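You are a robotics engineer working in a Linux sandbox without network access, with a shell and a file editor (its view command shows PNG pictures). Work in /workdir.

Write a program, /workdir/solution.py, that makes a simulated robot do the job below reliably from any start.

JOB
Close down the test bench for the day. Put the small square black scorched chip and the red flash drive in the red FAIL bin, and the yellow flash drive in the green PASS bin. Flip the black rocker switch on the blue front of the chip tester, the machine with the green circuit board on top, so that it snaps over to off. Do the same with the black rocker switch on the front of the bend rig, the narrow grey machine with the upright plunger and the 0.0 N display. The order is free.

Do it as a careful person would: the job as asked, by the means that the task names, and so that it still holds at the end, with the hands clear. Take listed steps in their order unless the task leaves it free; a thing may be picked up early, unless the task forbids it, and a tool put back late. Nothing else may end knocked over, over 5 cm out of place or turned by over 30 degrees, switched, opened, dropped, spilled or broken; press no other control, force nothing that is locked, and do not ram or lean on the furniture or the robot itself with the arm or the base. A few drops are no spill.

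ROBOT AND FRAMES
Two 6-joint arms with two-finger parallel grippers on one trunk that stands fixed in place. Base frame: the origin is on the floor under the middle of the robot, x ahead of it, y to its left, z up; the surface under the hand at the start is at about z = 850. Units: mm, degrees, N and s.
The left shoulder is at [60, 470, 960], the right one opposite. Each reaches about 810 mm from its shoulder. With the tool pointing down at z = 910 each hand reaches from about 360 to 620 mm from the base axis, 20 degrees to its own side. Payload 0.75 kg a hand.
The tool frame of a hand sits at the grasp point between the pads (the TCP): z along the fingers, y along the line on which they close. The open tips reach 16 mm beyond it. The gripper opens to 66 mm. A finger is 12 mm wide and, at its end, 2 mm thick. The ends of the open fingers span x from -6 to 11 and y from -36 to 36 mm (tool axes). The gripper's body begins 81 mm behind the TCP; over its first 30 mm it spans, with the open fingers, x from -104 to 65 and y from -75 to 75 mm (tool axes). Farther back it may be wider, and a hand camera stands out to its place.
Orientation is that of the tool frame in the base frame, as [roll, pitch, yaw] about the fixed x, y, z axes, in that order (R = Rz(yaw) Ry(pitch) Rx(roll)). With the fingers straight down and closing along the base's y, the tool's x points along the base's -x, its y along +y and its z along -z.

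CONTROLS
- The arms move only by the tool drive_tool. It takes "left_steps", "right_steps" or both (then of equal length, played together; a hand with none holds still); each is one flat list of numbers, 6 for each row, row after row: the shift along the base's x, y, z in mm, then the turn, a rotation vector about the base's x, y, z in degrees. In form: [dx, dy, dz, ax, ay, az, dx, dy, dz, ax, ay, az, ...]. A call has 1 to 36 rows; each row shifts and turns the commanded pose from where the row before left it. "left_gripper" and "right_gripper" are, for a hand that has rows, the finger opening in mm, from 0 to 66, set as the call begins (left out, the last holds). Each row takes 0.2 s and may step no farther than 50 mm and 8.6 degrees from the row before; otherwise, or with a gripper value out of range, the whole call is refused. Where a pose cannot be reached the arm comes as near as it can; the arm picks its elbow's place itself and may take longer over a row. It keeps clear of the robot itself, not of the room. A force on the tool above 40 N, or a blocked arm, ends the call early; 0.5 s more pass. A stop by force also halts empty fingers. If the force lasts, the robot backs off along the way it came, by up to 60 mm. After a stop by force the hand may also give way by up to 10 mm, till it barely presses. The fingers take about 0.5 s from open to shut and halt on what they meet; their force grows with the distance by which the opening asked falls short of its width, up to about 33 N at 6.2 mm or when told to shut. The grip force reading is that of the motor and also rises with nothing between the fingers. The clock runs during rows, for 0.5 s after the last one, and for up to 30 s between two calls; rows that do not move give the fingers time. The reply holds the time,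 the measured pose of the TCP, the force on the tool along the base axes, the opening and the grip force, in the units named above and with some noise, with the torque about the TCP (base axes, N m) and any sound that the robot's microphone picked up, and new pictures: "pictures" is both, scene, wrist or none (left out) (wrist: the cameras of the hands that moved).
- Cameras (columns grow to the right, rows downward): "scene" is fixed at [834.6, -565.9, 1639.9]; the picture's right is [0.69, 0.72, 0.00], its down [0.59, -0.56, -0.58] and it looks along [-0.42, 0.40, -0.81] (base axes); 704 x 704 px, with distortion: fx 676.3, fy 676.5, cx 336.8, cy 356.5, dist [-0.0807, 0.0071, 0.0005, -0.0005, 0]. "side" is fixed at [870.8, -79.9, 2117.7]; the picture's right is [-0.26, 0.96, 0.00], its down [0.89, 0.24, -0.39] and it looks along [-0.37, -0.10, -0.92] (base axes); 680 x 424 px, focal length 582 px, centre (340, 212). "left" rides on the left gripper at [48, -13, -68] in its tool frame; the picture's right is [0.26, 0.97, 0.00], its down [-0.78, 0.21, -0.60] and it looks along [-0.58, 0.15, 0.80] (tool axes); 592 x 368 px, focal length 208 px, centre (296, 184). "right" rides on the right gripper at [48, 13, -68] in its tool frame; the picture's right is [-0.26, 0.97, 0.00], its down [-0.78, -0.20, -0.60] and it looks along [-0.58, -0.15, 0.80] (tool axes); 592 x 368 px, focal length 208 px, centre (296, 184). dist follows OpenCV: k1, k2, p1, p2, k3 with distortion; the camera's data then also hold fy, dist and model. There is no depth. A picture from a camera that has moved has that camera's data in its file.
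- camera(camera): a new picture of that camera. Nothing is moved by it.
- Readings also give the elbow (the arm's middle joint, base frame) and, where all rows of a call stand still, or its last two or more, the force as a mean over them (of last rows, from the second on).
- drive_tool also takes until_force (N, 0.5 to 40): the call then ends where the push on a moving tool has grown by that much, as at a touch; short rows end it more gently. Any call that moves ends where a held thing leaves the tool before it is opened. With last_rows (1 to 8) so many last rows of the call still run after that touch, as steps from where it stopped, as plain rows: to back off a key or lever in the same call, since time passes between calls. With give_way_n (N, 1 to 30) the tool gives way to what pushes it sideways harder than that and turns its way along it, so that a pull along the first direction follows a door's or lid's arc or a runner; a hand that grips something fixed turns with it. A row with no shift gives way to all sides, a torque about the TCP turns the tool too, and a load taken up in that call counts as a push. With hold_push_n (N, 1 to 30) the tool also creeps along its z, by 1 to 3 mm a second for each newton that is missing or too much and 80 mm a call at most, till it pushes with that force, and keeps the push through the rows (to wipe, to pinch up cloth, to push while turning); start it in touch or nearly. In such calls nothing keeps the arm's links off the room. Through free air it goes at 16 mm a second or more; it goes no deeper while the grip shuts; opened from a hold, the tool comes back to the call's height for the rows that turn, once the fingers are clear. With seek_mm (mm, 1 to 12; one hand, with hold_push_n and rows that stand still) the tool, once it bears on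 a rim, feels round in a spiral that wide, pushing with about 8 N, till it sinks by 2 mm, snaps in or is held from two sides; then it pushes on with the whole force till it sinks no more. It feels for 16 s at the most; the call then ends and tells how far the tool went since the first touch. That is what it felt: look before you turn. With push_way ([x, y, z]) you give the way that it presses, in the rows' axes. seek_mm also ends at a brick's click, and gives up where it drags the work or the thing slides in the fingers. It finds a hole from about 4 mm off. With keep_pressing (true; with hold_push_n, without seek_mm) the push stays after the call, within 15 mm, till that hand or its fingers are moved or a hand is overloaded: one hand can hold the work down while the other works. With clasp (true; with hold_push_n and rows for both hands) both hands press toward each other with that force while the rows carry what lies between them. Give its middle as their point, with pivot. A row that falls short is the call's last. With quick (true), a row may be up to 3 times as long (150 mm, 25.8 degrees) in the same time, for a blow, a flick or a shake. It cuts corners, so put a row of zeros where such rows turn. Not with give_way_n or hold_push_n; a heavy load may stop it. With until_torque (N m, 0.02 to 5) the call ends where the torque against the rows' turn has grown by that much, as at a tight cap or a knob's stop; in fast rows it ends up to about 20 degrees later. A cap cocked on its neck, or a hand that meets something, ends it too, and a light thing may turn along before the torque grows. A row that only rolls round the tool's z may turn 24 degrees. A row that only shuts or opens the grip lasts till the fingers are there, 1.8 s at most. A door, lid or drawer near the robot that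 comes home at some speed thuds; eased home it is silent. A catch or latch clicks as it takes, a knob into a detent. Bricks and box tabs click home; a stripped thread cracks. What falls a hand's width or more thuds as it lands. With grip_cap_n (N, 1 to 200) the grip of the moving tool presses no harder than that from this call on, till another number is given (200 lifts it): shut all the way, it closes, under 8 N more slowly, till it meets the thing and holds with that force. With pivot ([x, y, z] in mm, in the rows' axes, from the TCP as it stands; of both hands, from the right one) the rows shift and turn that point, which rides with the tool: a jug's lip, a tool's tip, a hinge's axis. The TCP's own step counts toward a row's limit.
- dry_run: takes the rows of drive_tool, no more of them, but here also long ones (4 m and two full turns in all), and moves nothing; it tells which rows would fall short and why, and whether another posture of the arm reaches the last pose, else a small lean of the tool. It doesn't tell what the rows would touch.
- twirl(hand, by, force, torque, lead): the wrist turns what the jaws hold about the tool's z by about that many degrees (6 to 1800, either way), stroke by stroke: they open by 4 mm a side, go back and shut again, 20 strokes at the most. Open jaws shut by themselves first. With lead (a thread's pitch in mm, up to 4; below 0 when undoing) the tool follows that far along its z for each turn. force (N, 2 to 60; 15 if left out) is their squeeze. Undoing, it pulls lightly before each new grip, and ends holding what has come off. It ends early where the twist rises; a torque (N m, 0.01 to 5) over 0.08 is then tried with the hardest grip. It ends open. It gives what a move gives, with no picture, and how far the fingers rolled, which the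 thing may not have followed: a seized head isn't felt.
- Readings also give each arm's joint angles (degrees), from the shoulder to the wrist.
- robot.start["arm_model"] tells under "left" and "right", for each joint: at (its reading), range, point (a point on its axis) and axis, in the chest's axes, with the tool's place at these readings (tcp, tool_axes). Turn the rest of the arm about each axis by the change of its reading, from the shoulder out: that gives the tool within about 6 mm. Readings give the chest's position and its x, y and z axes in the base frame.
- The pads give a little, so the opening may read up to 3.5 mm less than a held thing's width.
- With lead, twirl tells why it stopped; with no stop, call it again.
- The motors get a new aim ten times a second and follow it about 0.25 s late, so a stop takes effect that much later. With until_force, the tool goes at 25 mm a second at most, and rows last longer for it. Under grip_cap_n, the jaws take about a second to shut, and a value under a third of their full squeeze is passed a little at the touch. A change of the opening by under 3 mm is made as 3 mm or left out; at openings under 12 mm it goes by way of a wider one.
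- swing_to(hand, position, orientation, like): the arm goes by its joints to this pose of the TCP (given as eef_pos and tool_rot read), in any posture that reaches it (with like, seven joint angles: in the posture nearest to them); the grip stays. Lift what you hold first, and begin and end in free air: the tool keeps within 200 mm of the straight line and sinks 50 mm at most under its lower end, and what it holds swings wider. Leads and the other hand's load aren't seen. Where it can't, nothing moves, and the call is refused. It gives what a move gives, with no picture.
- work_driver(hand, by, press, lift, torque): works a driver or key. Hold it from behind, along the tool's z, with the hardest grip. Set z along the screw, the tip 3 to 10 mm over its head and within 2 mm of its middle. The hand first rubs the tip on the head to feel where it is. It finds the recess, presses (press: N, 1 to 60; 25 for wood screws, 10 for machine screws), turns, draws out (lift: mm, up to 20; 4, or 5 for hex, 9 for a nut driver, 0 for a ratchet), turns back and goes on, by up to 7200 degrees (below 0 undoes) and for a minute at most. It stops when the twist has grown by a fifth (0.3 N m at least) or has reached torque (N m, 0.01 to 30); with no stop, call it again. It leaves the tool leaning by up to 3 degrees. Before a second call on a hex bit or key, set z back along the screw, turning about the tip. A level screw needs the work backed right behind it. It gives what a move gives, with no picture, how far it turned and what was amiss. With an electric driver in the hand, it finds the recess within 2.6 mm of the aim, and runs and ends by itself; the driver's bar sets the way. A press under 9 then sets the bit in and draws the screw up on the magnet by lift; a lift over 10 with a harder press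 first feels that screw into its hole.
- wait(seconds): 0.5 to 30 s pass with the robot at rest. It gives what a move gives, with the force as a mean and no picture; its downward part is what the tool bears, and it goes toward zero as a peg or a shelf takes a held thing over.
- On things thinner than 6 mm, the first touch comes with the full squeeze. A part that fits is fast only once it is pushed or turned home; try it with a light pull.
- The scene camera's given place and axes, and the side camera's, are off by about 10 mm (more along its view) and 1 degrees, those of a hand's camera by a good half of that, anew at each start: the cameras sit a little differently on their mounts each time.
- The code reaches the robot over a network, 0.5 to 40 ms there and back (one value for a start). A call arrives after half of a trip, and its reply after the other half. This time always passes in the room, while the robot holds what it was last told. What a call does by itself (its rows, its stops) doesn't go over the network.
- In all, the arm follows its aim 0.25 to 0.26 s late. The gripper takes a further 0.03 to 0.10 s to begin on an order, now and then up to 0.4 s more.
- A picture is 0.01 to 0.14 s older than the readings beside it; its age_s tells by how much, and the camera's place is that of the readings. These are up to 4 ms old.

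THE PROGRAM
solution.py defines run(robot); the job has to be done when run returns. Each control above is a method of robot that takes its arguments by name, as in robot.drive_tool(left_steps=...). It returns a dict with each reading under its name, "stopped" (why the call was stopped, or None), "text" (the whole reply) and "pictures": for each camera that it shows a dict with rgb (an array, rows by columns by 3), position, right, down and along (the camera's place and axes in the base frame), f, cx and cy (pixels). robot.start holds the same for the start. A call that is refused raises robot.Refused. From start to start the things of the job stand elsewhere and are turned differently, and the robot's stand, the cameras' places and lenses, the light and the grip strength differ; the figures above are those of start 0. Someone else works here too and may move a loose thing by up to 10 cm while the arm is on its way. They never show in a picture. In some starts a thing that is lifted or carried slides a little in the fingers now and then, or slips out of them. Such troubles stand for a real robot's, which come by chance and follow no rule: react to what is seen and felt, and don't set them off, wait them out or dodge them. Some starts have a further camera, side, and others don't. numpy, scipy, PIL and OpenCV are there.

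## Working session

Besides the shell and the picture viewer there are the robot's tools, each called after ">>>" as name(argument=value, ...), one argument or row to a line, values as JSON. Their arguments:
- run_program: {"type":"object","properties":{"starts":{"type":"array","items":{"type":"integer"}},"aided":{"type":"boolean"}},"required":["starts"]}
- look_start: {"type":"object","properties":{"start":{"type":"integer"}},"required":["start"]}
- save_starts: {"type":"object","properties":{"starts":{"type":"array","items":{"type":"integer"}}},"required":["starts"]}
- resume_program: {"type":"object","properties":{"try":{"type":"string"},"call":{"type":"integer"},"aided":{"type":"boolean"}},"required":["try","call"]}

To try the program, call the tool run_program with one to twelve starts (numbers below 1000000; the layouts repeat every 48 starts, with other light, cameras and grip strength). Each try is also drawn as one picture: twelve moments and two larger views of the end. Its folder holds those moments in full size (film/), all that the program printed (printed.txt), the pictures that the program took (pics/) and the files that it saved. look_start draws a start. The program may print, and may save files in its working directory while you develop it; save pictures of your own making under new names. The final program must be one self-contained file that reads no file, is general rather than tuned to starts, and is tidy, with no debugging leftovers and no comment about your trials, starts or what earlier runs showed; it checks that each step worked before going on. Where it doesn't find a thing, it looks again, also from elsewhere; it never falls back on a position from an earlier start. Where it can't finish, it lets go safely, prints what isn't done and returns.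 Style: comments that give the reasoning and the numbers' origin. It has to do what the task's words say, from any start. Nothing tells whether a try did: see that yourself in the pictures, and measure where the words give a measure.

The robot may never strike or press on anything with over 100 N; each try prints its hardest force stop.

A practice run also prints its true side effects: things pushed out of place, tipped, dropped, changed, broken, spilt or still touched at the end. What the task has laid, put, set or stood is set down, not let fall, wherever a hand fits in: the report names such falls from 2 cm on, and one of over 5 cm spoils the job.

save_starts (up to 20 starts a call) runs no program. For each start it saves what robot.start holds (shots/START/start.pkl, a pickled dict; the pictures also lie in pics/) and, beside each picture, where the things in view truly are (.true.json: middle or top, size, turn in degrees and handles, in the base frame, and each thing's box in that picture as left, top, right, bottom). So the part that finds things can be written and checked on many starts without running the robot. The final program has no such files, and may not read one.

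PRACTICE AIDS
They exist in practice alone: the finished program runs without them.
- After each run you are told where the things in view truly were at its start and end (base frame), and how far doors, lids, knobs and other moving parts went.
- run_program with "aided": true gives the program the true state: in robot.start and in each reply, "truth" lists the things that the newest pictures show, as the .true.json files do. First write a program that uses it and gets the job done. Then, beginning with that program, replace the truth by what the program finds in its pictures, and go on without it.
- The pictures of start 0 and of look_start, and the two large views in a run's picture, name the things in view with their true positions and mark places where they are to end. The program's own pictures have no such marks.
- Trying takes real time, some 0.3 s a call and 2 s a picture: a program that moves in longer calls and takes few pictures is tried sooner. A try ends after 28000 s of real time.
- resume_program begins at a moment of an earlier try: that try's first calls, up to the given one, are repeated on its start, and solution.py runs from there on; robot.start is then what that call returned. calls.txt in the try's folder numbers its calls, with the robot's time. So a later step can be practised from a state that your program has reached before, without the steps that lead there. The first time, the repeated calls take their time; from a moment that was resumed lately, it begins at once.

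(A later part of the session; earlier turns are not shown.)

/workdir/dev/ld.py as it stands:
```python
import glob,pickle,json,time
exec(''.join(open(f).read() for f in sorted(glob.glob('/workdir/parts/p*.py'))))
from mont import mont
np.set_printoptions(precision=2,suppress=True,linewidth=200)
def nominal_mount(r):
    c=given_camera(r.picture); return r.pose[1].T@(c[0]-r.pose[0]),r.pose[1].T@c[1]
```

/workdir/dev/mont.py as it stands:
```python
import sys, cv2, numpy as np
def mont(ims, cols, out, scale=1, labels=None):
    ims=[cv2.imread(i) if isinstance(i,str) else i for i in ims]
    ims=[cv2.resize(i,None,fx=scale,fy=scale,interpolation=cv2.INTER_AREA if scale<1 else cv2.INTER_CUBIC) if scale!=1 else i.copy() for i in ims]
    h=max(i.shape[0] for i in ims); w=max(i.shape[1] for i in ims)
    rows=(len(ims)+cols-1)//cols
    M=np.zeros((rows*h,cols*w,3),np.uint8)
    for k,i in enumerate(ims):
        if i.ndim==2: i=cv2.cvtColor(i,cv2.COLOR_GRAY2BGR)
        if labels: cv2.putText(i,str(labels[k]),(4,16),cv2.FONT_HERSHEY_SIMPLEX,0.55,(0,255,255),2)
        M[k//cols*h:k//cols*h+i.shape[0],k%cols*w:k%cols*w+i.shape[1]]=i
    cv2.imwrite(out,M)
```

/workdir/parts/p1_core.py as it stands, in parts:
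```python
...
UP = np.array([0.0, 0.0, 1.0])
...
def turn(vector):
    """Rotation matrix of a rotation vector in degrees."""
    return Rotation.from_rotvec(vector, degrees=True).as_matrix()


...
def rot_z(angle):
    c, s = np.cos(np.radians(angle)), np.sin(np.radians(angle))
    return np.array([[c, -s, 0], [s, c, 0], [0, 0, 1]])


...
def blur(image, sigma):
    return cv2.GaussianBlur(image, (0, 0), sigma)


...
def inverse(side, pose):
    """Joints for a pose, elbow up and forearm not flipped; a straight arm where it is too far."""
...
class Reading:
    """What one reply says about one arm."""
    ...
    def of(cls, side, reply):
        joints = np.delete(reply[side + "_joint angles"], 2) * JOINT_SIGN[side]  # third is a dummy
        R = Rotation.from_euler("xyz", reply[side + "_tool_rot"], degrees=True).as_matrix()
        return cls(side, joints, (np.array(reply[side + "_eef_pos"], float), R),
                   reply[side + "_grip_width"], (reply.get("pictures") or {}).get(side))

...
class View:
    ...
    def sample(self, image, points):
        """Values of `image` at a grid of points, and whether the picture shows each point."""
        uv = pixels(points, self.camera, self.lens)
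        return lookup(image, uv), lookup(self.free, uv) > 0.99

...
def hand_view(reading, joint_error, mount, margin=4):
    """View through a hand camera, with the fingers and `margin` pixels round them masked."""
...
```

>>> run_program(
  starts=[0],
  aided=true,
)

```text
start 0: the program ran to its end; ended at 87 s after 66 calls; force stops 0; side effects: none; picture: runs/005_start0/film.png
truly, at the start (base frame, mm): chip tester power switch middle [739.0, -152.0, 888.0], turned to 7.0 degrees (shut -7.0, open 7.0); bend rig power switch middle [755.0, -385.0, 883.0], turned to 7.0 degrees (shut -7.0, open 7.0); flash drive middle [282.0, -280.0, 855.0], turned 124.0 degrees; fail bin middle [398.0, -372.0, 875.0], turned -160.0 degrees; flash drive middle [476.0, -247.0, 855.0], turned -8.0 degrees; pass bin middle [323.0, 10.0, 875.0], turned 142.0 degrees; scorched chip middle [562.0, -230.0, 852.0], turned -172.0 degrees; flash module middle [555.0, -495.0, 851.0], turned -81.0 degrees; test board middle [565.0, -349.0, 852.0], turned -83.0 degrees; flash module middle [609.0, -486.0, 851.0], turned -92.0 degrees; memory card middle [567.0, -594.0, 852.0], turned -76.0 degrees; test bench drives drawer middle [372.0, -155.0, 667.0], slid to 0.0 (shut 0.0, open 380.0); test board middle [670.0, -347.0, 852.0], turned -90.0 degrees; memory module middle [681.0, -506.0, 852.0], turned -84.0 degrees; bend rig zero button middle [754.0, -343.0, 894.0], slid to -0.0 (shut 0.0, open 2.0); cleanroom wiper middle [611.0, -720.0, 853.0], its own corners [[551.0, -673.0, 851.0], [550.0, -679.0, 851.0], [555.0, -680.0, 852.0], [561.0, -676.0, 854.0]], 30% lying open
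truly, at the end (base frame, mm): chip tester power switch middle [739.0, -152.0, 888.0], turned to 7.0 degrees (shut -7.0, open 7.0); bend rig power switch middle [755.0, -385.0, 883.0], turned to 7.0 degrees (shut -7.0, open 7.0); flash drive middle [282.0, -280.0, 855.0], turned 124.0 degrees; fail bin middle [398.0, -372.0, 875.0], turned -160.0 degrees; flash drive middle [476.0, -247.0, 855.0], turned -8.0 degrees; pass bin middle [323.0, 10.0, 875.0], turned 142.0 degrees; scorched chip middle [659.0, -228.0, 852.0], turned -176.0 degrees; test board middle [565.0, -349.0, 852.0], turned -83.0 degrees; flash module middle [609.0, -486.0, 851.0], turned -92.0 degrees; test board middle [670.0, -347.0, 852.0], turned -90.0 degrees; flash module middle [555.0, -495.0, 851.0], turned -81.0 degrees; memory module middle [681.0, -506.0, 852.0], turned -84.0 degrees; bend rig zero button middle [754.0, -343.0, 894.0], slid to -0.0 (shut 0.0, open 2.0); memory card middle [567.0, -594.0, 852.0], turned -76.0 degrees; plastic tweezers middle [694.0, -190.0, 854.0], turned -78.0 degrees; bend rig ram middle [848.0, -313.0, 1113.0], slid to -0.0 (shut 0.0, open 20.0)
truly, parts that move: chip tester power switch turns from -7 (shut) to 7 (open) degrees: 7 at the start, 7 to 7 on the way, 7 at the end; bend rig power switch turns from -7 (shut) to 7 (open) degrees: 7 at the start, 7 to 7 on the way, 7 at the end; test bench drives drawer slides from 0 (shut) to 380 (open) mm: 0 at the start, 0 to 0 on the way, 0 at the end; bend rig zero button slides from 0 (shut) to 2 (open) mm: -0 at the start, -0 to -0 on the way, -0 at the end; bend rig ram slides from 0 (shut) to 20 (open) mm: -0 at the start, -0 to -0 on the way, -0 at the end; chip tester start button slides from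 0 (shut) to 2 (open) mm: -0 at the start, -0 to -0 on the way, -0 at the end; chip tester test dial turns from -30 (shut) to 30 (open) degrees: -30 at the start, -30 to -30 on the way, -30 at the end; desiccator door turns from 0 (shut) to 105 (open) degrees: 0 at the start, 0 to 0 on the way, 0 at the end
6.93, 5.28] [-0.2, 0.34, 0.06]
33 down [ 570.9 -200.5  865.9] err [ 1.1  1.3 -8.1] [-0.  -0.2  0.1] F [14.5  6.   9.5] q [27.7 54.  40.   2.9 84.  22.1] w 45.9 0.1  
    mean [15.28, 6.82, 9.18] [-0.07, 0.35, 0.07]
34 down [ 571.  -200.4  865.9] err [ 1.2  1.4 -8.1] [-0.  -0.2  0.2] F [21.7 10.3 12.2] q [27.7 54.  40.   2.9 83.9 22. ] w 45.6 0.0  
    mean [20.53, 9.65, 12.54] [-0.13, 0.57, 0.11]
35 down [ 571.  -200.4  865.9] err [ 1.2  1.4 -8.1] [ 0.1 -0.4  0.1] F [23.3 11.3 12.6] q [27.7 53.6 40.7  2.9 83.3 22. ] w 45.6 0.1  
    mean [23.01, 10.78, 13.72] [-0.12, 0.59, 0.13]
36 down [ 571.  -200.4  865.8] err [ 1.2  1.4 -8.2] [ 0.2 -0.5  0.2] F [22.8 10.6 15.3] q [27.7 53.5 41.   2.9 83.1 22. ] w 45.6 0.0  
    mean [22.15, 10.18, 14.85] [-0.14, 0.62, 0.13]
37 down [ 571.  -200.3  865.8] err [ 1.2  1.5 -8.2] [ 0.2 -0.6  0.3] F [21.3  9.6 17.1] q [27.7 53.4 41.2  2.9 82.8 21.9] w 45.6 0.1  
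    mean [20.65, 9.1, 16.61] [-0.15, 0.63, 0.16]
39 shut [ 570.9 -199.   865.8] err [ 1.1  2.8 -8.2] [ 0.4 -0.8  0.2] F [22.5 11.3 15.4] q [27.8 53.3 41.3  3.  82.5 22. ] w 0.0 25.6  
41 lift [ 569.6 -200.   915.7] err [-0.2  1.7 41.7] [ 0.1 -0.1 -0.1] F [-30.9 -16.2  -6.1] q [27.8 53.7 31.1  3.  93.1 22.4] w 0.0 26.1  
[{'name': 'scorched chip', 'centre': [659.0, -228.0, 852.0], 'size': [27.0, 27.0, 3.0], 'yaw': -176.0, 'tilt': 0, 'foot_top_z': [850.0, 853.0]}]
43 set [ 570.6 -199.6  920.7] err [ 0.9  2.1 46.7] [ 0.2 -0.4 -0.3] F [-30.8 -16.1  -5.9] q [27.8 54.2 29.2  3.  94.3 22.5] w 0.0 25.8 stopped in row 2 (right hand): the force on the tool changed by as much as was asked; the commanded pose now lies on the row's line, as far along as the tool got 
49 chip [ 585.2 -224.4  958.3] err [ 0.2 -0.3  0.3] [-0.1 -0.2 -0.1] F [18.1  8.4 -1. ] q [25.  20.9 92.4  2.3 19.7  0.8] w 66.0 0.2  
52 chip [ 657.9 -190.4  933.6] err [ 0.4 -0.2  0.6] [-0.1 -0.3 -0.2] F [-19.2  -9.3  -0.5] q [25.1 35.3 78.7  1.1  8.8  2.1] w 66.0 0.2  
54 chip [ 697.7 -170.2  905.3] err [-0.5  0.9 -2.7] [-0.2  0.8  0.4] F [-20.4  -7.2   3.7] q [24.9 45.9 67.   6.8  6.1 -3.6] w 66.0 0.0  
60 bend [ 585.6 -406.9  952.1] err [-0.6 -1.3 -0.9] [-0.   0.1  0.1] F [-2.9 -1.4  4.8] q [  6.7  12.9 105.9   3.9  14.3  -0.8] w 66.0 0.0  
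63 bend [ 667.3 -393.9  927.4] err [ 1.6  2.  -0.6] [ 0.1 -0.2  0.3] F [-14.5  -0.5   1.8] q [ 7.  27.5 93.7  5.8  1.6 -2.6] w 66.0 0.0  
65 bend [ 710.7 -392.1  901.3] err [ 0.4 -1.6 -1.7] [ 0.2  0.3 -0. ] F [-17.8  -3.5   4.5] q [ 6.6 37.2 84.9 -4.8 -3.8  8.1] w 66.0 0.0
```

```bash
cd /workdir; head -32 runs/005_start0/printed.txt; cd dev; python3 - <<'E'
from ld import *
L,C=pickle.load(open('../runs/005_start0/log.pkl','rb'))
for i,(t,k,o) in enumerate(L):
    c=[t['centre'] for t in o.get('truth',[]) if 'scorched' in t['name']]
    if c: print(i,o['clock'],o['right_eef_pos'],c)
mont([L[i][2]['pictures']['right']['rgb'][::-1,::-1,::-1] for i in (4,6,8,10,12,14,49,52,54,60,63,65)],3,'../v/a.png')
E
```

```text
cal right True [ 44.7   9.2 -69.4] [ 0.1  0.1  0.  -2.9  1.8 -0.4] 377
15 hover [ 542.7 -247.1  930.8] err [ 3.2 -6.3  0.8] [-2.1 -1.5  1.5] F [-18.1  -9.3  -2.5] q [25.5 29.9 71.9  0.5 65.7 -0.6] w 66.0 0.0  
[ 560.8 -239.8] 6.0 0.8805200299525179
17 pre [ 560.3 -237.4  891.9] err [-0.4  2.3  0.9] [-1.4 -1.9 -0.3] F [-26.  -11.   -3.8] q [25.6 43.8 54.3  0.8 78.9 20.7] w 45.9 0.1  
18 corr [ 560.9 -239.5  889.6] err [ 0.1  0.2 -1.4] [ 0.2 -0.  -0.4] F [-26.3 -11.   -3.8] q [24.5 44.8 52.9  3.2 80.3 19.4] w 45.9 0.1  
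19 corr [ 561.1 -239.   891.2] err [0.3 0.7 0.2] [0.3 0.1 0. ] F [-26.5 -11.4  -4.1] q [24.5 44.9 52.4  3.3 80.8 18.9] w 45.9 0.1  
20 corr [ 561.3 -239.8  890.6] err [ 0.5 -0.1 -0.4] [-0.   0.3  0.1] F [-16.5  -6.5  -1.2] q [24.5 45.1 52.1  3.1 81.1 18.9] w 45.9 0.1  
21 corr [ 562.1 -241.   890.7] err [ 1.3 -1.3 -0.3] [-0.4 -0.   0.1] F [2.7 0.3 3. ] q [24.5 45.1 52.1  2.6 81.  18.9] w 45.9 0.0  
22 corr [ 561.2 -239.8  886.4] err [ 0.4 -0.1 -4.6] [-0.   0.2 -0.2] F [15.2  6.6  3.8] q [24.5 45.1 52.8  3.  80.3 19. ] w 45.9 0.1  
23 corr [ 561.2 -239.8  886.5] err [ 0.4 -0.1 -4.5] [-0.   0.2 -0.2] F [11.9  5.4 -0.3] q [24.5 45.1 52.8  3.  80.3 19. ] w 45.9 0.1  
[ 569.8 -201.8] 1.0 0.24688708631892137
25 corr [ 568.1 -203.7  881.7] err [-1.6 -1.9  7.7] [ 0.2 -0.5 -0.1] F [-29.7 -15.5  -4. ] q [27.6 51.6 41.6  2.9 84.4 22.1] w 45.9 0.2  
26 corr [ 569.8 -202.3  874.7] err [ 0.  -0.5  0.7] [ 0.1 -0.4 -0.2] F [-29.9 -15.7  -4. ] q [27.6 52.7 40.8  2.8 84.2 22.2] w 45.9 0.0  
27 corr [ 570.6 -201.6  873.2] err [ 0.9  0.2 -0.8] [-0.2  0.2 -0.1] F [-30.5 -15.8  -3.3] q [27.7 53.9 38.7  2.9 85.6 22.2] w 45.9 0.0  
28 corr [ 569.7 -201.6  867.7] err [-0.1  0.2 -6.3] [-0.3  0.3  0.1] F [13.9  7.1  1.9] q [27.7 54.  39.6  2.9 84.8 22. ] w 45.9 0.0  
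29 down [ 569.4 -201.2  867.7] err [-0.4  0.6 -6.3] [-0.3  0.3  0. ] F [ 0.1 -1.3  1.2] q [27.7 54.  39.6  2.9 84.8 22.1] w 45.9 0.1  
    mean [-2.08, -1.69, 0.26] [-0.08, 0.14, 0.05]
30 down [ 570.  -200.9  867.5] err [ 0.2  0.9 -6.5] [-0.2  0.1  0. ] F [11.6  4.6  3.7] q [27.7 54.  39.6  2.9 84.6 22.1] w 45.9 0.0  
    mean [9.57, 4.22, 3.59] [-0.17, 0.38, 0.06]
31 down [ 570.5 -200.8  866.4] err [ 0.7  1.  -7.6] [-0.2  0.   0. ] F [13.2  5.7  4.4] q [27.7 54.1 39.8  2.9 84.4 22.1] w 45.9 0.1  
    mean [14.26, 7.04, 3.99] [-0.17, 0.37, 0.04]
32 down [ 570.8 -200.6  866.2] err [ 1.   1.2 -7.8] [-0.1 -0.1  0.1] F [15.   6.7  5.8] q [27.7 54.1 39.8  2.9 84.2 22.1] w 45.9 0.0  
    mean [14.42, 6.93, 5.28] [-0.2, 0.34, 0.06]
33 down [ 570.9 -200.5  865.9] err [ 1.1  1.3 -8.1] [-0.  -0.2  0.1] F [14.5  6.   9.5] q [27.7 54.  40.   2.9 84.  22.1] w 45.9 0.1  
    mean [15.28, 6.82, 9.18] [-0.07, 0.35, 0.07]
34 down [ 571.  -200.4  865.9] err [ 1.2  1.4 -8.1] [-0.  -0.2  0.2] F [21.7 10.3 12.2] q [27.7 54.  40.   2.9 83.9 22. ] w 45.6 0.0  
    mean [20.53, 9.65, 12.54] [-0.13, 0.57, 0.11]
35 down [ 571.  -200.4  865.9] err [ 1.2  1.4 -8.1] [ 0.1 -0.4  0.1] F [23.3 11.3 12.6] q [27.7 53.6 40.7  2.9 83.3 22. ] w 45.6 0.1  
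    mean [23.01, 10.78, 13.72] [-0.12, 0.59, 0.13]
36 down [ 571.  -200.4  865.8] err [ 1.2  1.4 -8.2] [ 0.2 -0.5  0.2] F [22.8 10.6 15.3] q [27.7 53.5 41.   2.9 83.1 22. ] w 45.6 0.0  
    mean [22.15, 10.18, 14.85] [-0.14, 0.62, 0.13]
37 down [ 571.  -200.3  865.8] err [ 1.2  1.5 -8.2] [ 0.2 -0.6  0.3] F [21.3  9.6 17.1] q [27.7 53.4 41.2  2.9 82.8 21.9] w 45.6 0.1  
0 0.0 [386.0, -437.8, 1080.3] [[562.0, -230.0, 852.0]]
1 4.1 [386.0, -437.7, 1080.3] [[562.0, -230.0, 852.0]]
2 5.2 [351.7, -467.4, 1059.5] [[562.0, -230.0, 852.0]]
3 7.0 [467.3, -351.2, 1089.0] [[562.0, -230.0, 852.0]]
4 7.7 [467.4, -351.2, 1089.1] [[562.0, -230.0, 852.0]]
5 10.0 [557.3, -379.3, 1028.7] [[562.0, -230.0, 852.0]]
6 10.7 [557.4, -379.4, 1028.8] [[562.0, -230.0, 852.0]]
7 14.7 [521.4, -274.7, 1029.7] [[562.0, -230.0, 852.0]]
8 15.4 [521.2, -274.3, 1029.9] [[562.0, -230.0, 852.0]]
9 18.3 [452.7, -365.9, 995.9] [[562.0, -230.0, 852.0]]
10 19.1 [452.7, -365.8, 995.9] [[562.0, -230.0, 852.0]]
11 21.2 [420.5, -239.3, 1075.8] [[562.0, -230.0, 852.0]]
12 21.9 [420.7, -239.2, 1075.7] [[562.0, -230.0, 852.0]]
13 25.0 [503.9, -473.7, 1100.9] [[562.0, -230.0, 852.0]]
14 25.8 [504.4, -474.5, 1101.1] [[562.0, -230.0, 852.0]]
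15 32.2 [544.7, -236.7, 933.5] [[562.0, -230.0, 852.0]]
16 33.0 [544.9, -236.7, 933.6] [[562.0, -230.0, 852.0]]
17 34.4 [562.3, -226.4, 893.6] [[622.0, -229.0, 852.0]]
18 35.3 [563.1, -228.5, 891.6] [[659.0, -228.0, 852.0]]
19 36.2 [563.3, -228.0, 893.2] [[659.0, -228.0, 852.0]]
20 37.1 [563.5, -228.8, 892.6] [[659.0, -228.0, 852.0]]
21 38.1 [564.3, -230.0, 892.6] [[659.0, -228.0, 852.0]]
22 39.0 [563.4, -228.8, 888.4] [[659.0, -228.0, 852.0]]
23 39.9 [563.4, -228.8, 888.5] [[659.0, -228.0, 852.0]]
24 40.6 [563.4, -228.8, 888.5] [[659.0, -228.0, 852.0]]
25 41.8 [569.7, -192.5, 883.8] [[659.0, -228.0, 852.0]]
26 42.8 [571.4, -191.1, 876.8] [[659.0, -228.0, 852.0]]
27 43.7 [572.2, -190.4, 875.2] [[659.0, -228.0, 852.0]]
28 44.6 [571.3, -190.4, 869.7] [[659.0, -228.0, 852.0]]
29 45.7 [571.0, -190.0, 869.7] [[659.0, -228.0, 852.0]]
30 46.9 [571.6, -189.7, 869.5] [[659.0, -228.0, 852.0]]
31 48.0 [572.1, -189.6, 868.4] [[659.0, -228.0, 852.0]]
32 49.1 [572.4, -189.4, 868.2] [[659.0, -228.0, 852.0]]
33 50.2 [572.5, -189.3, 868.0] [[659.0, -228.0, 852.0]]
34 51.4 [572.6, -189.2, 868.0] [[659.0, -228.0, 852.0]]
35 52.5 [572.6, -189.2, 868.0] [[659.0, -228.0, 852.0]]
36 53.6 [572.6, -189.2, 867.9] [[659.0, -228.0, 852.0]]
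37 54.7 [572.6, -189.1, 867.9] [[659.0, -228.0, 852.0]]
38 55.4 [572.6, -189.1, 867.9] [[659.0, -228.0, 852.0]]
39 57.0 [572.5, -187.8, 868.0] [[659.0, -228.0, 852.0]]
40 57.7 [572.5, -187.8, 868.0] [[659.0, -228.0, 852.0]]
41 59.6 [571.0, -188.9, 917.8] [[659.0, -228.0, 852.0]]
42 60.3 [571.0, -188.9, 917.7] [[659.0, -228.0, 852.0]]
43 61.5 [572.0, -188.5, 922.8] [[659.0, -228.0, 852.0]]
44 63.0 [571.6, -188.1, 923.0] [[659.0, -228.0, 852.0]]
45 63.9 [570.5, -187.1, 947.3] [[659.0, -228.0, 852.0]]
46 66.4 [587.3, -211.1, 941.7] [[659.0, -228.0, 852.0]]
47 67.4 [589.9, -221.9, 966.0] [[659.0, -228.0, 852.0]]
48 68.3 [588.4, -220.4, 964.6] [[659.0, -228.0, 852.0]]
49 69.0 [588.3, -220.3, 964.6] [[659.0, -228.0, 852.0]]
50 70.5 [657.3, -186.4, 952.2] [[659.0, -228.0, 852.0]]
51 71.4 [660.9, -188.4, 940.7] [[659.0, -228.0, 852.0]]
52 72.1 [661.0, -188.3, 940.8] [[659.0, -228.0, 852.0]]
53 73.2 [701.0, -169.3, 912.9] [[659.0, -228.0, 852.0]]
54 73.9 [701.1, -169.3, 912.9] [[659.0, -228.0, 852.0]]
55 75.0 [670.2, -184.7, 909.3] [[659.0, -228.0, 852.0]]
56 77.2 [593.4, -402.3, 974.6] [[659.0, -228.0, 852.0]]
57 78.1 [588.5, -403.2, 966.6] [[659.0, -228.0, 852.0]]
58 79.0 [589.0, -403.9, 966.9] [[659.0, -228.0, 852.0]]
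59 80.0 [590.0, -404.9, 958.3] [[659.0, -228.0, 852.0]]
60 80.7 [590.0, -404.9, 958.3] [[659.0, -228.0, 852.0]]
61 82.0 [667.0, -394.2, 929.4] [[659.0, -228.0, 852.0]]
62 83.1 [671.0, -394.2, 934.3] [[659.0, -228.0, 852.0]]
63 83.8 [671.1, -394.6, 934.4] [[659.0, -228.0, 852.0]]
64 85.0 [714.1, -392.8, 908.7] [[659.0, -228.0, 852.0]]
65 85.7 [714.2, -392.7, 908.7] [[659.0, -228.0, 852.0]]
66 87.2 [593.4, -409.1, 949.6] [[659.0, -228.0, 852.0]]
```

View /workdir/v/a.png

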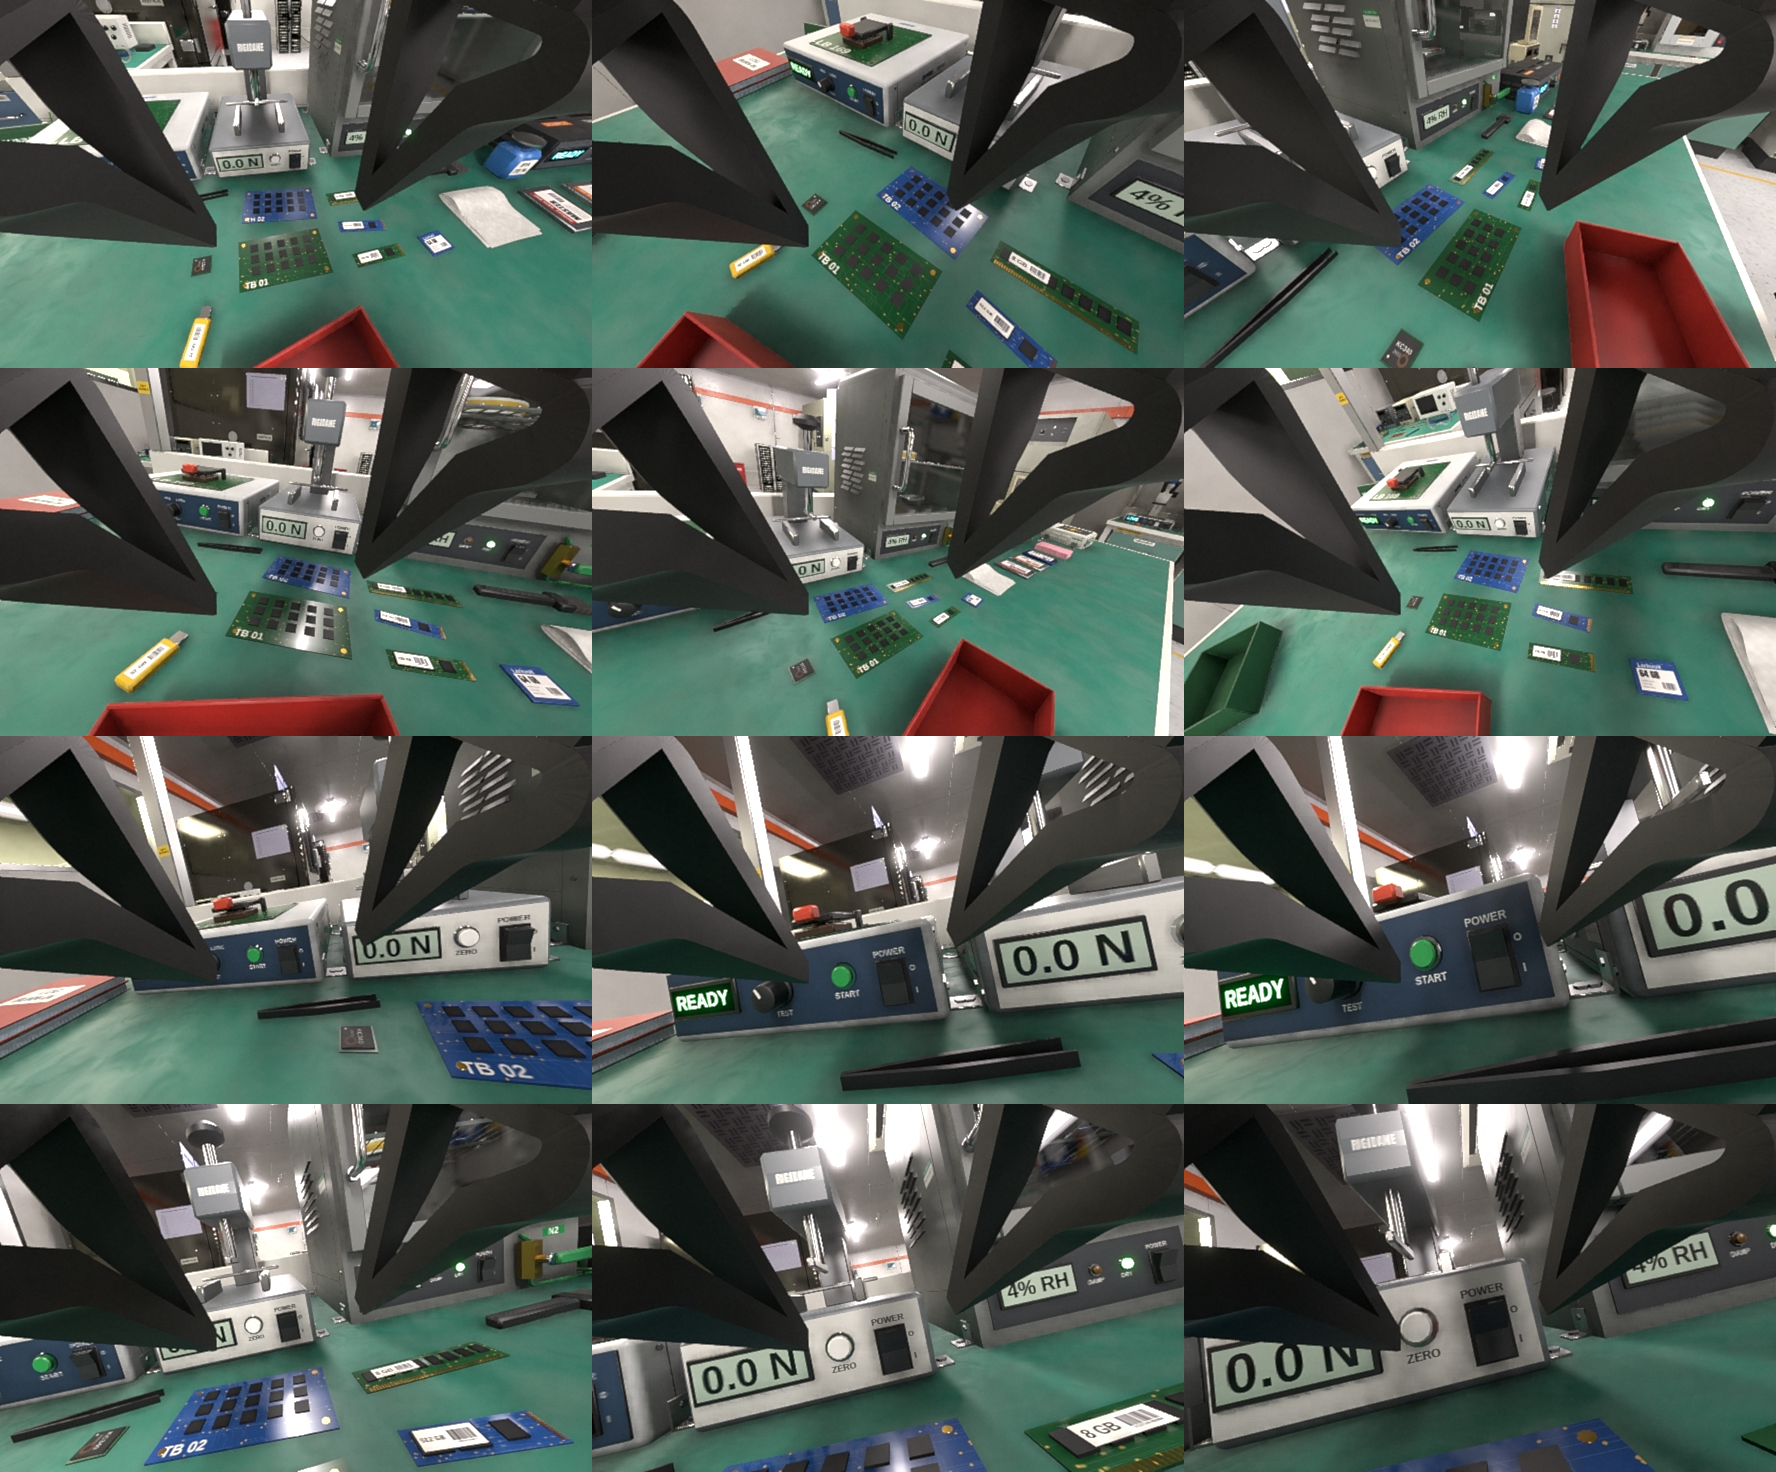

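```bash
cd /workdir/dev; python3 - <<'E'
from ld import *
import matplotlib; matplotlib.use('Agg'); import matplotlib.pyplot as P
E
python3 - <<'E'
import sys; sys.path.insert(0,'/workdir/dev')
from ld import *
L,C=pickle.load(open('/workdir/runs/005_start0/log.pkl','rb'))
h='right'; r=Reading.of(h,L[0][2]); p,R=r.pose; qp=r.joints; qcp=qp
for i,(t,k,o) in enumerate(L[:42]):
    if h+'_steps' not in k: continue
    for row in np.reshape(k[h+'_steps'],(-1,6)): p=p+row[:3]; R=turn(row[3:])@R
    r=Reading.of(h,o); qc=inverse(h,(p,R)); q=inverse(h,r.pose)
    if np.abs(qc-qcp).max()>0.01: print(i,'dcmd',np.round(qc-qcp,1),'dq',np.round(q-qp,1),'lag',np.round(qc-q,2))
    qp=q;qcp=qc
E
```

```text
2 dcmd [-5.6 -7.6 11.7  0.  -4.9 -5.5] dq [-5.1 -6.7 10.9  0.  -4.2 -5.1] lag [-0.51 -0.91  0.79 -0.01 -0.78 -0.41]
3 dcmd [ 17.   19.1 -26.8  -1.7  -3.    9. ] dq [ 16.5  17.9 -25.4  -1.6  -4.1   8.7] lag [-0.03  0.31 -0.67 -0.09  0.28 -0.04]
5 dcmd [ -8.6  23.9 -24.9   6.    9.1 -58.2] dq [ -8.6  23.7 -24.2   6.5   8.9 -57.9] lag [-0.02  0.46 -1.31 -0.51  0.52 -0.28]
7 dcmd [ 18.5  -0.8   1.6 -14.2   0.6 117. ] dq [ 18.8  -0.    0.3 -15.7   1.2 117. ] lag [-0.28 -0.34 -0.1   0.89 -0.1   0.05]
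9 dcmd [-10.4 -36.2  60.1   4.7 -51.4 -76.4] dq [-10.6 -35.4  59.9   5.4 -51.3 -76.1] lag [-0.23 -1.05  0.14  0.14 -0.18 -0.18]
11 dcmd [ 27.8  18.1 -37.6 -20.8  46.2  69.2] dq [ 28.   16.5 -36.4 -21.3  45.8  69.1] lag [-0.45  0.47 -1.04  0.69  0.21 -0.09]
13 dcmd [ -53.6    6.4  -15.6   46.2   10.3 -103.6] dq [ -54.1    6.4  -15.8   47.2   10.5 -103.5] lag [ 0.09  0.43 -0.76 -0.32  0.06 -0.26]
15 dcmd [ 35.2  13.1   9.9 -20.1 -35.1  42.8] dq [ 35.1  12.9  10.3 -20.3 -35.   42.4] lag [ 0.35  0.59 -1.13 -0.37 -0.06  0.44]
17 dcmd [ -0.5  14.2 -18.3   1.2  14.   20.9] dq [  0.1  13.8 -17.6   0.2  13.2  21.3] lag [-0.28  0.87 -1.79  0.59  0.74 -0.  ]
18 dcmd [-1.   1.  -1.7  2.2  1.9 -1.5] dq [-1.1  1.  -1.4  2.4  1.4 -1.3] lag [-0.22  0.92 -2.12  0.44  1.21 -0.22]
19 dcmd [ 0.   0.  -0.3 -0.2  0.4 -0.4] dq [-0.   0.1 -0.6  0.1  0.5 -0.5] lag [-0.17  0.79 -1.86  0.12  1.1  -0.07]
20 dcmd [ 0.1 -0.2  0.3 -0.3 -0.2  0.1] dq [-0.   0.3 -0.4 -0.2  0.4 -0.1] lag [-0.1   0.35 -1.13  0.02  0.5   0.1 ]
21 dcmd [ 0.1 -0.4  0.7 -0.1 -0.6  0.2] dq [ 0.  -0.1  0.1 -0.5 -0.2  0.1] lag [-0.05 -0.   -0.53  0.39  0.1   0.18]
22 dcmd [ 0.  -0.3  0.6  0.4 -0.4  0.1] dq [-0.   0.1  0.6  0.4 -0.7  0.2] lag [ 0.   -0.46 -0.54  0.32  0.38  0.07]
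23 dcmd [ 0.  -0.4 -0.1 -0.1  0.3 -0.1] dq [ 0. -0. -0. -0.  0.  0.] lag [ 0.05 -0.88 -0.63  0.26  0.7  -0.01]
25 dcmd [  3.1   8.2 -13.   -0.2   4.5   3.2] dq [  3.    6.4 -11.2  -0.1   4.1   3. ] lag [ 0.13  0.89 -2.44  0.13  1.09  0.27]
26 dcmd [ 0.1  1.8 -2.   0.1  0.7  0. ] dq [ 0.1  1.1 -0.8 -0.1 -0.2  0.2] lag [ 0.14  1.55 -3.59  0.25  1.95  0.16]
27 dcmd [ 0.   0.7 -1.2  0.1  0.9 -0.1] dq [ 0.   1.3 -2.2  0.   1.5 -0. ] lag [ 0.14  0.92 -2.56  0.32  1.29  0.07]
28 dcmd [-0.  -0.7  1.3  0.1 -0.8 -0.2] dq [ 0.1 -0.   1.1 -0.  -0.9 -0.2] lag [ 0.07  0.18 -2.32  0.46  1.41  0.08]
29 dcmd [ 0.   0.   0.3  0.  -0.4 -0. ] dq [ 0.  -0.   0.1 -0.  -0.   0.1] lag [ 0.02  0.24 -2.06  0.46  1.1  -0.09]
30 dcmd [ 0.   0.   0.3  0.  -0.4 -0. ] dq [-0.  -0.   0.1  0.  -0.3 -0. ] lag [ 0.03  0.31 -1.85  0.45  1.04 -0.09]
31 dcmd [ 0.   0.   0.3  0.  -0.3 -0. ] dq [-0.   0.1  0.  -0.  -0.2 -0. ] lag [ 0.03  0.25 -1.56  0.49  0.91 -0.1 ]
32 dcmd [ 0.   0.   0.3  0.  -0.3 -0. ] dq [-0.  -0.   0.1  0.1 -0.2 -0. ] lag [ 0.05  0.32 -1.36  0.43  0.76 -0.09]
33 dcmd [ 0.   0.   0.3  0.  -0.3 -0. ] dq [ 0.  -0.1  0.2 -0.  -0.2  0. ] lag [ 0.03  0.43 -1.23  0.47  0.62 -0.12]
34 dcmd [ 0.   0.   0.3  0.  -0.3 -0. ] dq [ 0.   0.1 -0.1  0.   0.1 -0.1] lag [ 0.03  0.42 -0.82  0.47  0.22 -0.05]
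35 dcmd [ 0.   0.1  0.3  0.  -0.3 -0. ] dq [-0.  -0.3  0.6  0.  -0.5  0.1] lag [ 0.03  0.77 -1.13  0.46  0.4  -0.13]
36 dcmd [ 0.   0.1  0.3  0.  -0.3 -0. ] dq [-0.  -0.2  0.3  0.1 -0.3 -0.1] lag [ 0.05  0.99 -1.19  0.4   0.37 -0.01]
37 dcmd [ 0.   0.1  0.3  0.  -0.3 -0. ] dq [ 0.  -0.1  0.2 -0.  -0.2 -0.1] lag [ 0.03  1.15 -1.11  0.43  0.22  0.06]
41 dcmd [  0.    0.8 -13.   -0.   12.2   0.7] dq [ -0.1   0.6 -10.6   0.1  10.9   0.3] lag [ 0.01  1.67 -4.07  0.25  2.18  0.3 ]Traceback (most recent call last):
  File "<stdin>", line 2, in <module>
ModuleNotFoundError: No module named 'matplotlib'
```

```bash
cd /workdir/dev; cat > t_pan0.py <<'E'
from ld import *
from scipy.optimize import minimize
L,C=pickle.load(open('../runs/005_start0/log.pkl','rb')); e,m=C['right']
V={i:hand_view(Reading.of('right',L[i][2]),e,m) for i in (4,6,8,10,12,14,49,52,54,60,63,65)}
def grid(o,yaw,u0,u1,z0,z1,step):
    u,z=np.meshgrid(np.arange(u0,u1,step),np.arange(z1,z0,-step)); r=-rot_z(yaw)[:,1]
    return np.r_[o,0]+u[...,None]*r+z[...,None]*UP
def cost(x,ids,y,u0,u1):
    g=grid([x[0],y],x[1],u0,u1,858,912,.7); S=[V[i].sample(V[i].rgb.mean(2),g) for i in ids]; c=0
    for (a,ma),(b,mb) in combinations(S,2):
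        k=ma&mb
        a=blur(a,1)-blur(a,6);b=blur(b,1)-blur(b,6); k=cv2.erode(k.astype(np.uint8),np.ones((15,15)))>0
        if k.sum()>500: c-=np.corrcoef(a[k],b[k])[0,1]
    return c
ims=[]
for ids,y,x0,u0,u1 in(((6,49,52,54),-165,742,-200,20),((4,10,49,60,63,65),-397,752,-130,20)):
    best=min((cost([x,a],ids,y,u0,u1),x,a) for x in np.arange(x0-8,x0+8,2.) for a in np.arange(-1,6,1.5))
    r=minimize(cost,best[1:],args=(ids,y,u0,u1),method='Nelder-Mead'); print(r.x,r.fun)
    g=grid([r.x[0],y],r.x[1],-260,40,845,935,1/3)
    for i in ids[-4:]:
        im=np.ascontiguousarray(V[i].sample(V[i].rgb,g)[0][...,::-1].astype(np.uint8))
        for u in range(-260,40,20): cv2.line(im,((u+260)*3,0),((u+260)*3,8),(0,255,255)); cv2.putText(im,str(u),((u+260)*3-10,20),0,.35,(0,255,255))
        for z in range(850,935,10): cv2.line(im,(0,(935-z)*3),(8,(935-z)*3),(0,255,255)); cv2.putText(im,str(z),(10,(935-z)*3+4),0,.35,(0,255,255))
        ims.append(im)
mont(ims,2,'../v/a.png')
E
python3 t_pan0.py
```

```text
[745.19   2.65] -4.369555714410106
[752.13   3.62] -10.683970682057444
```

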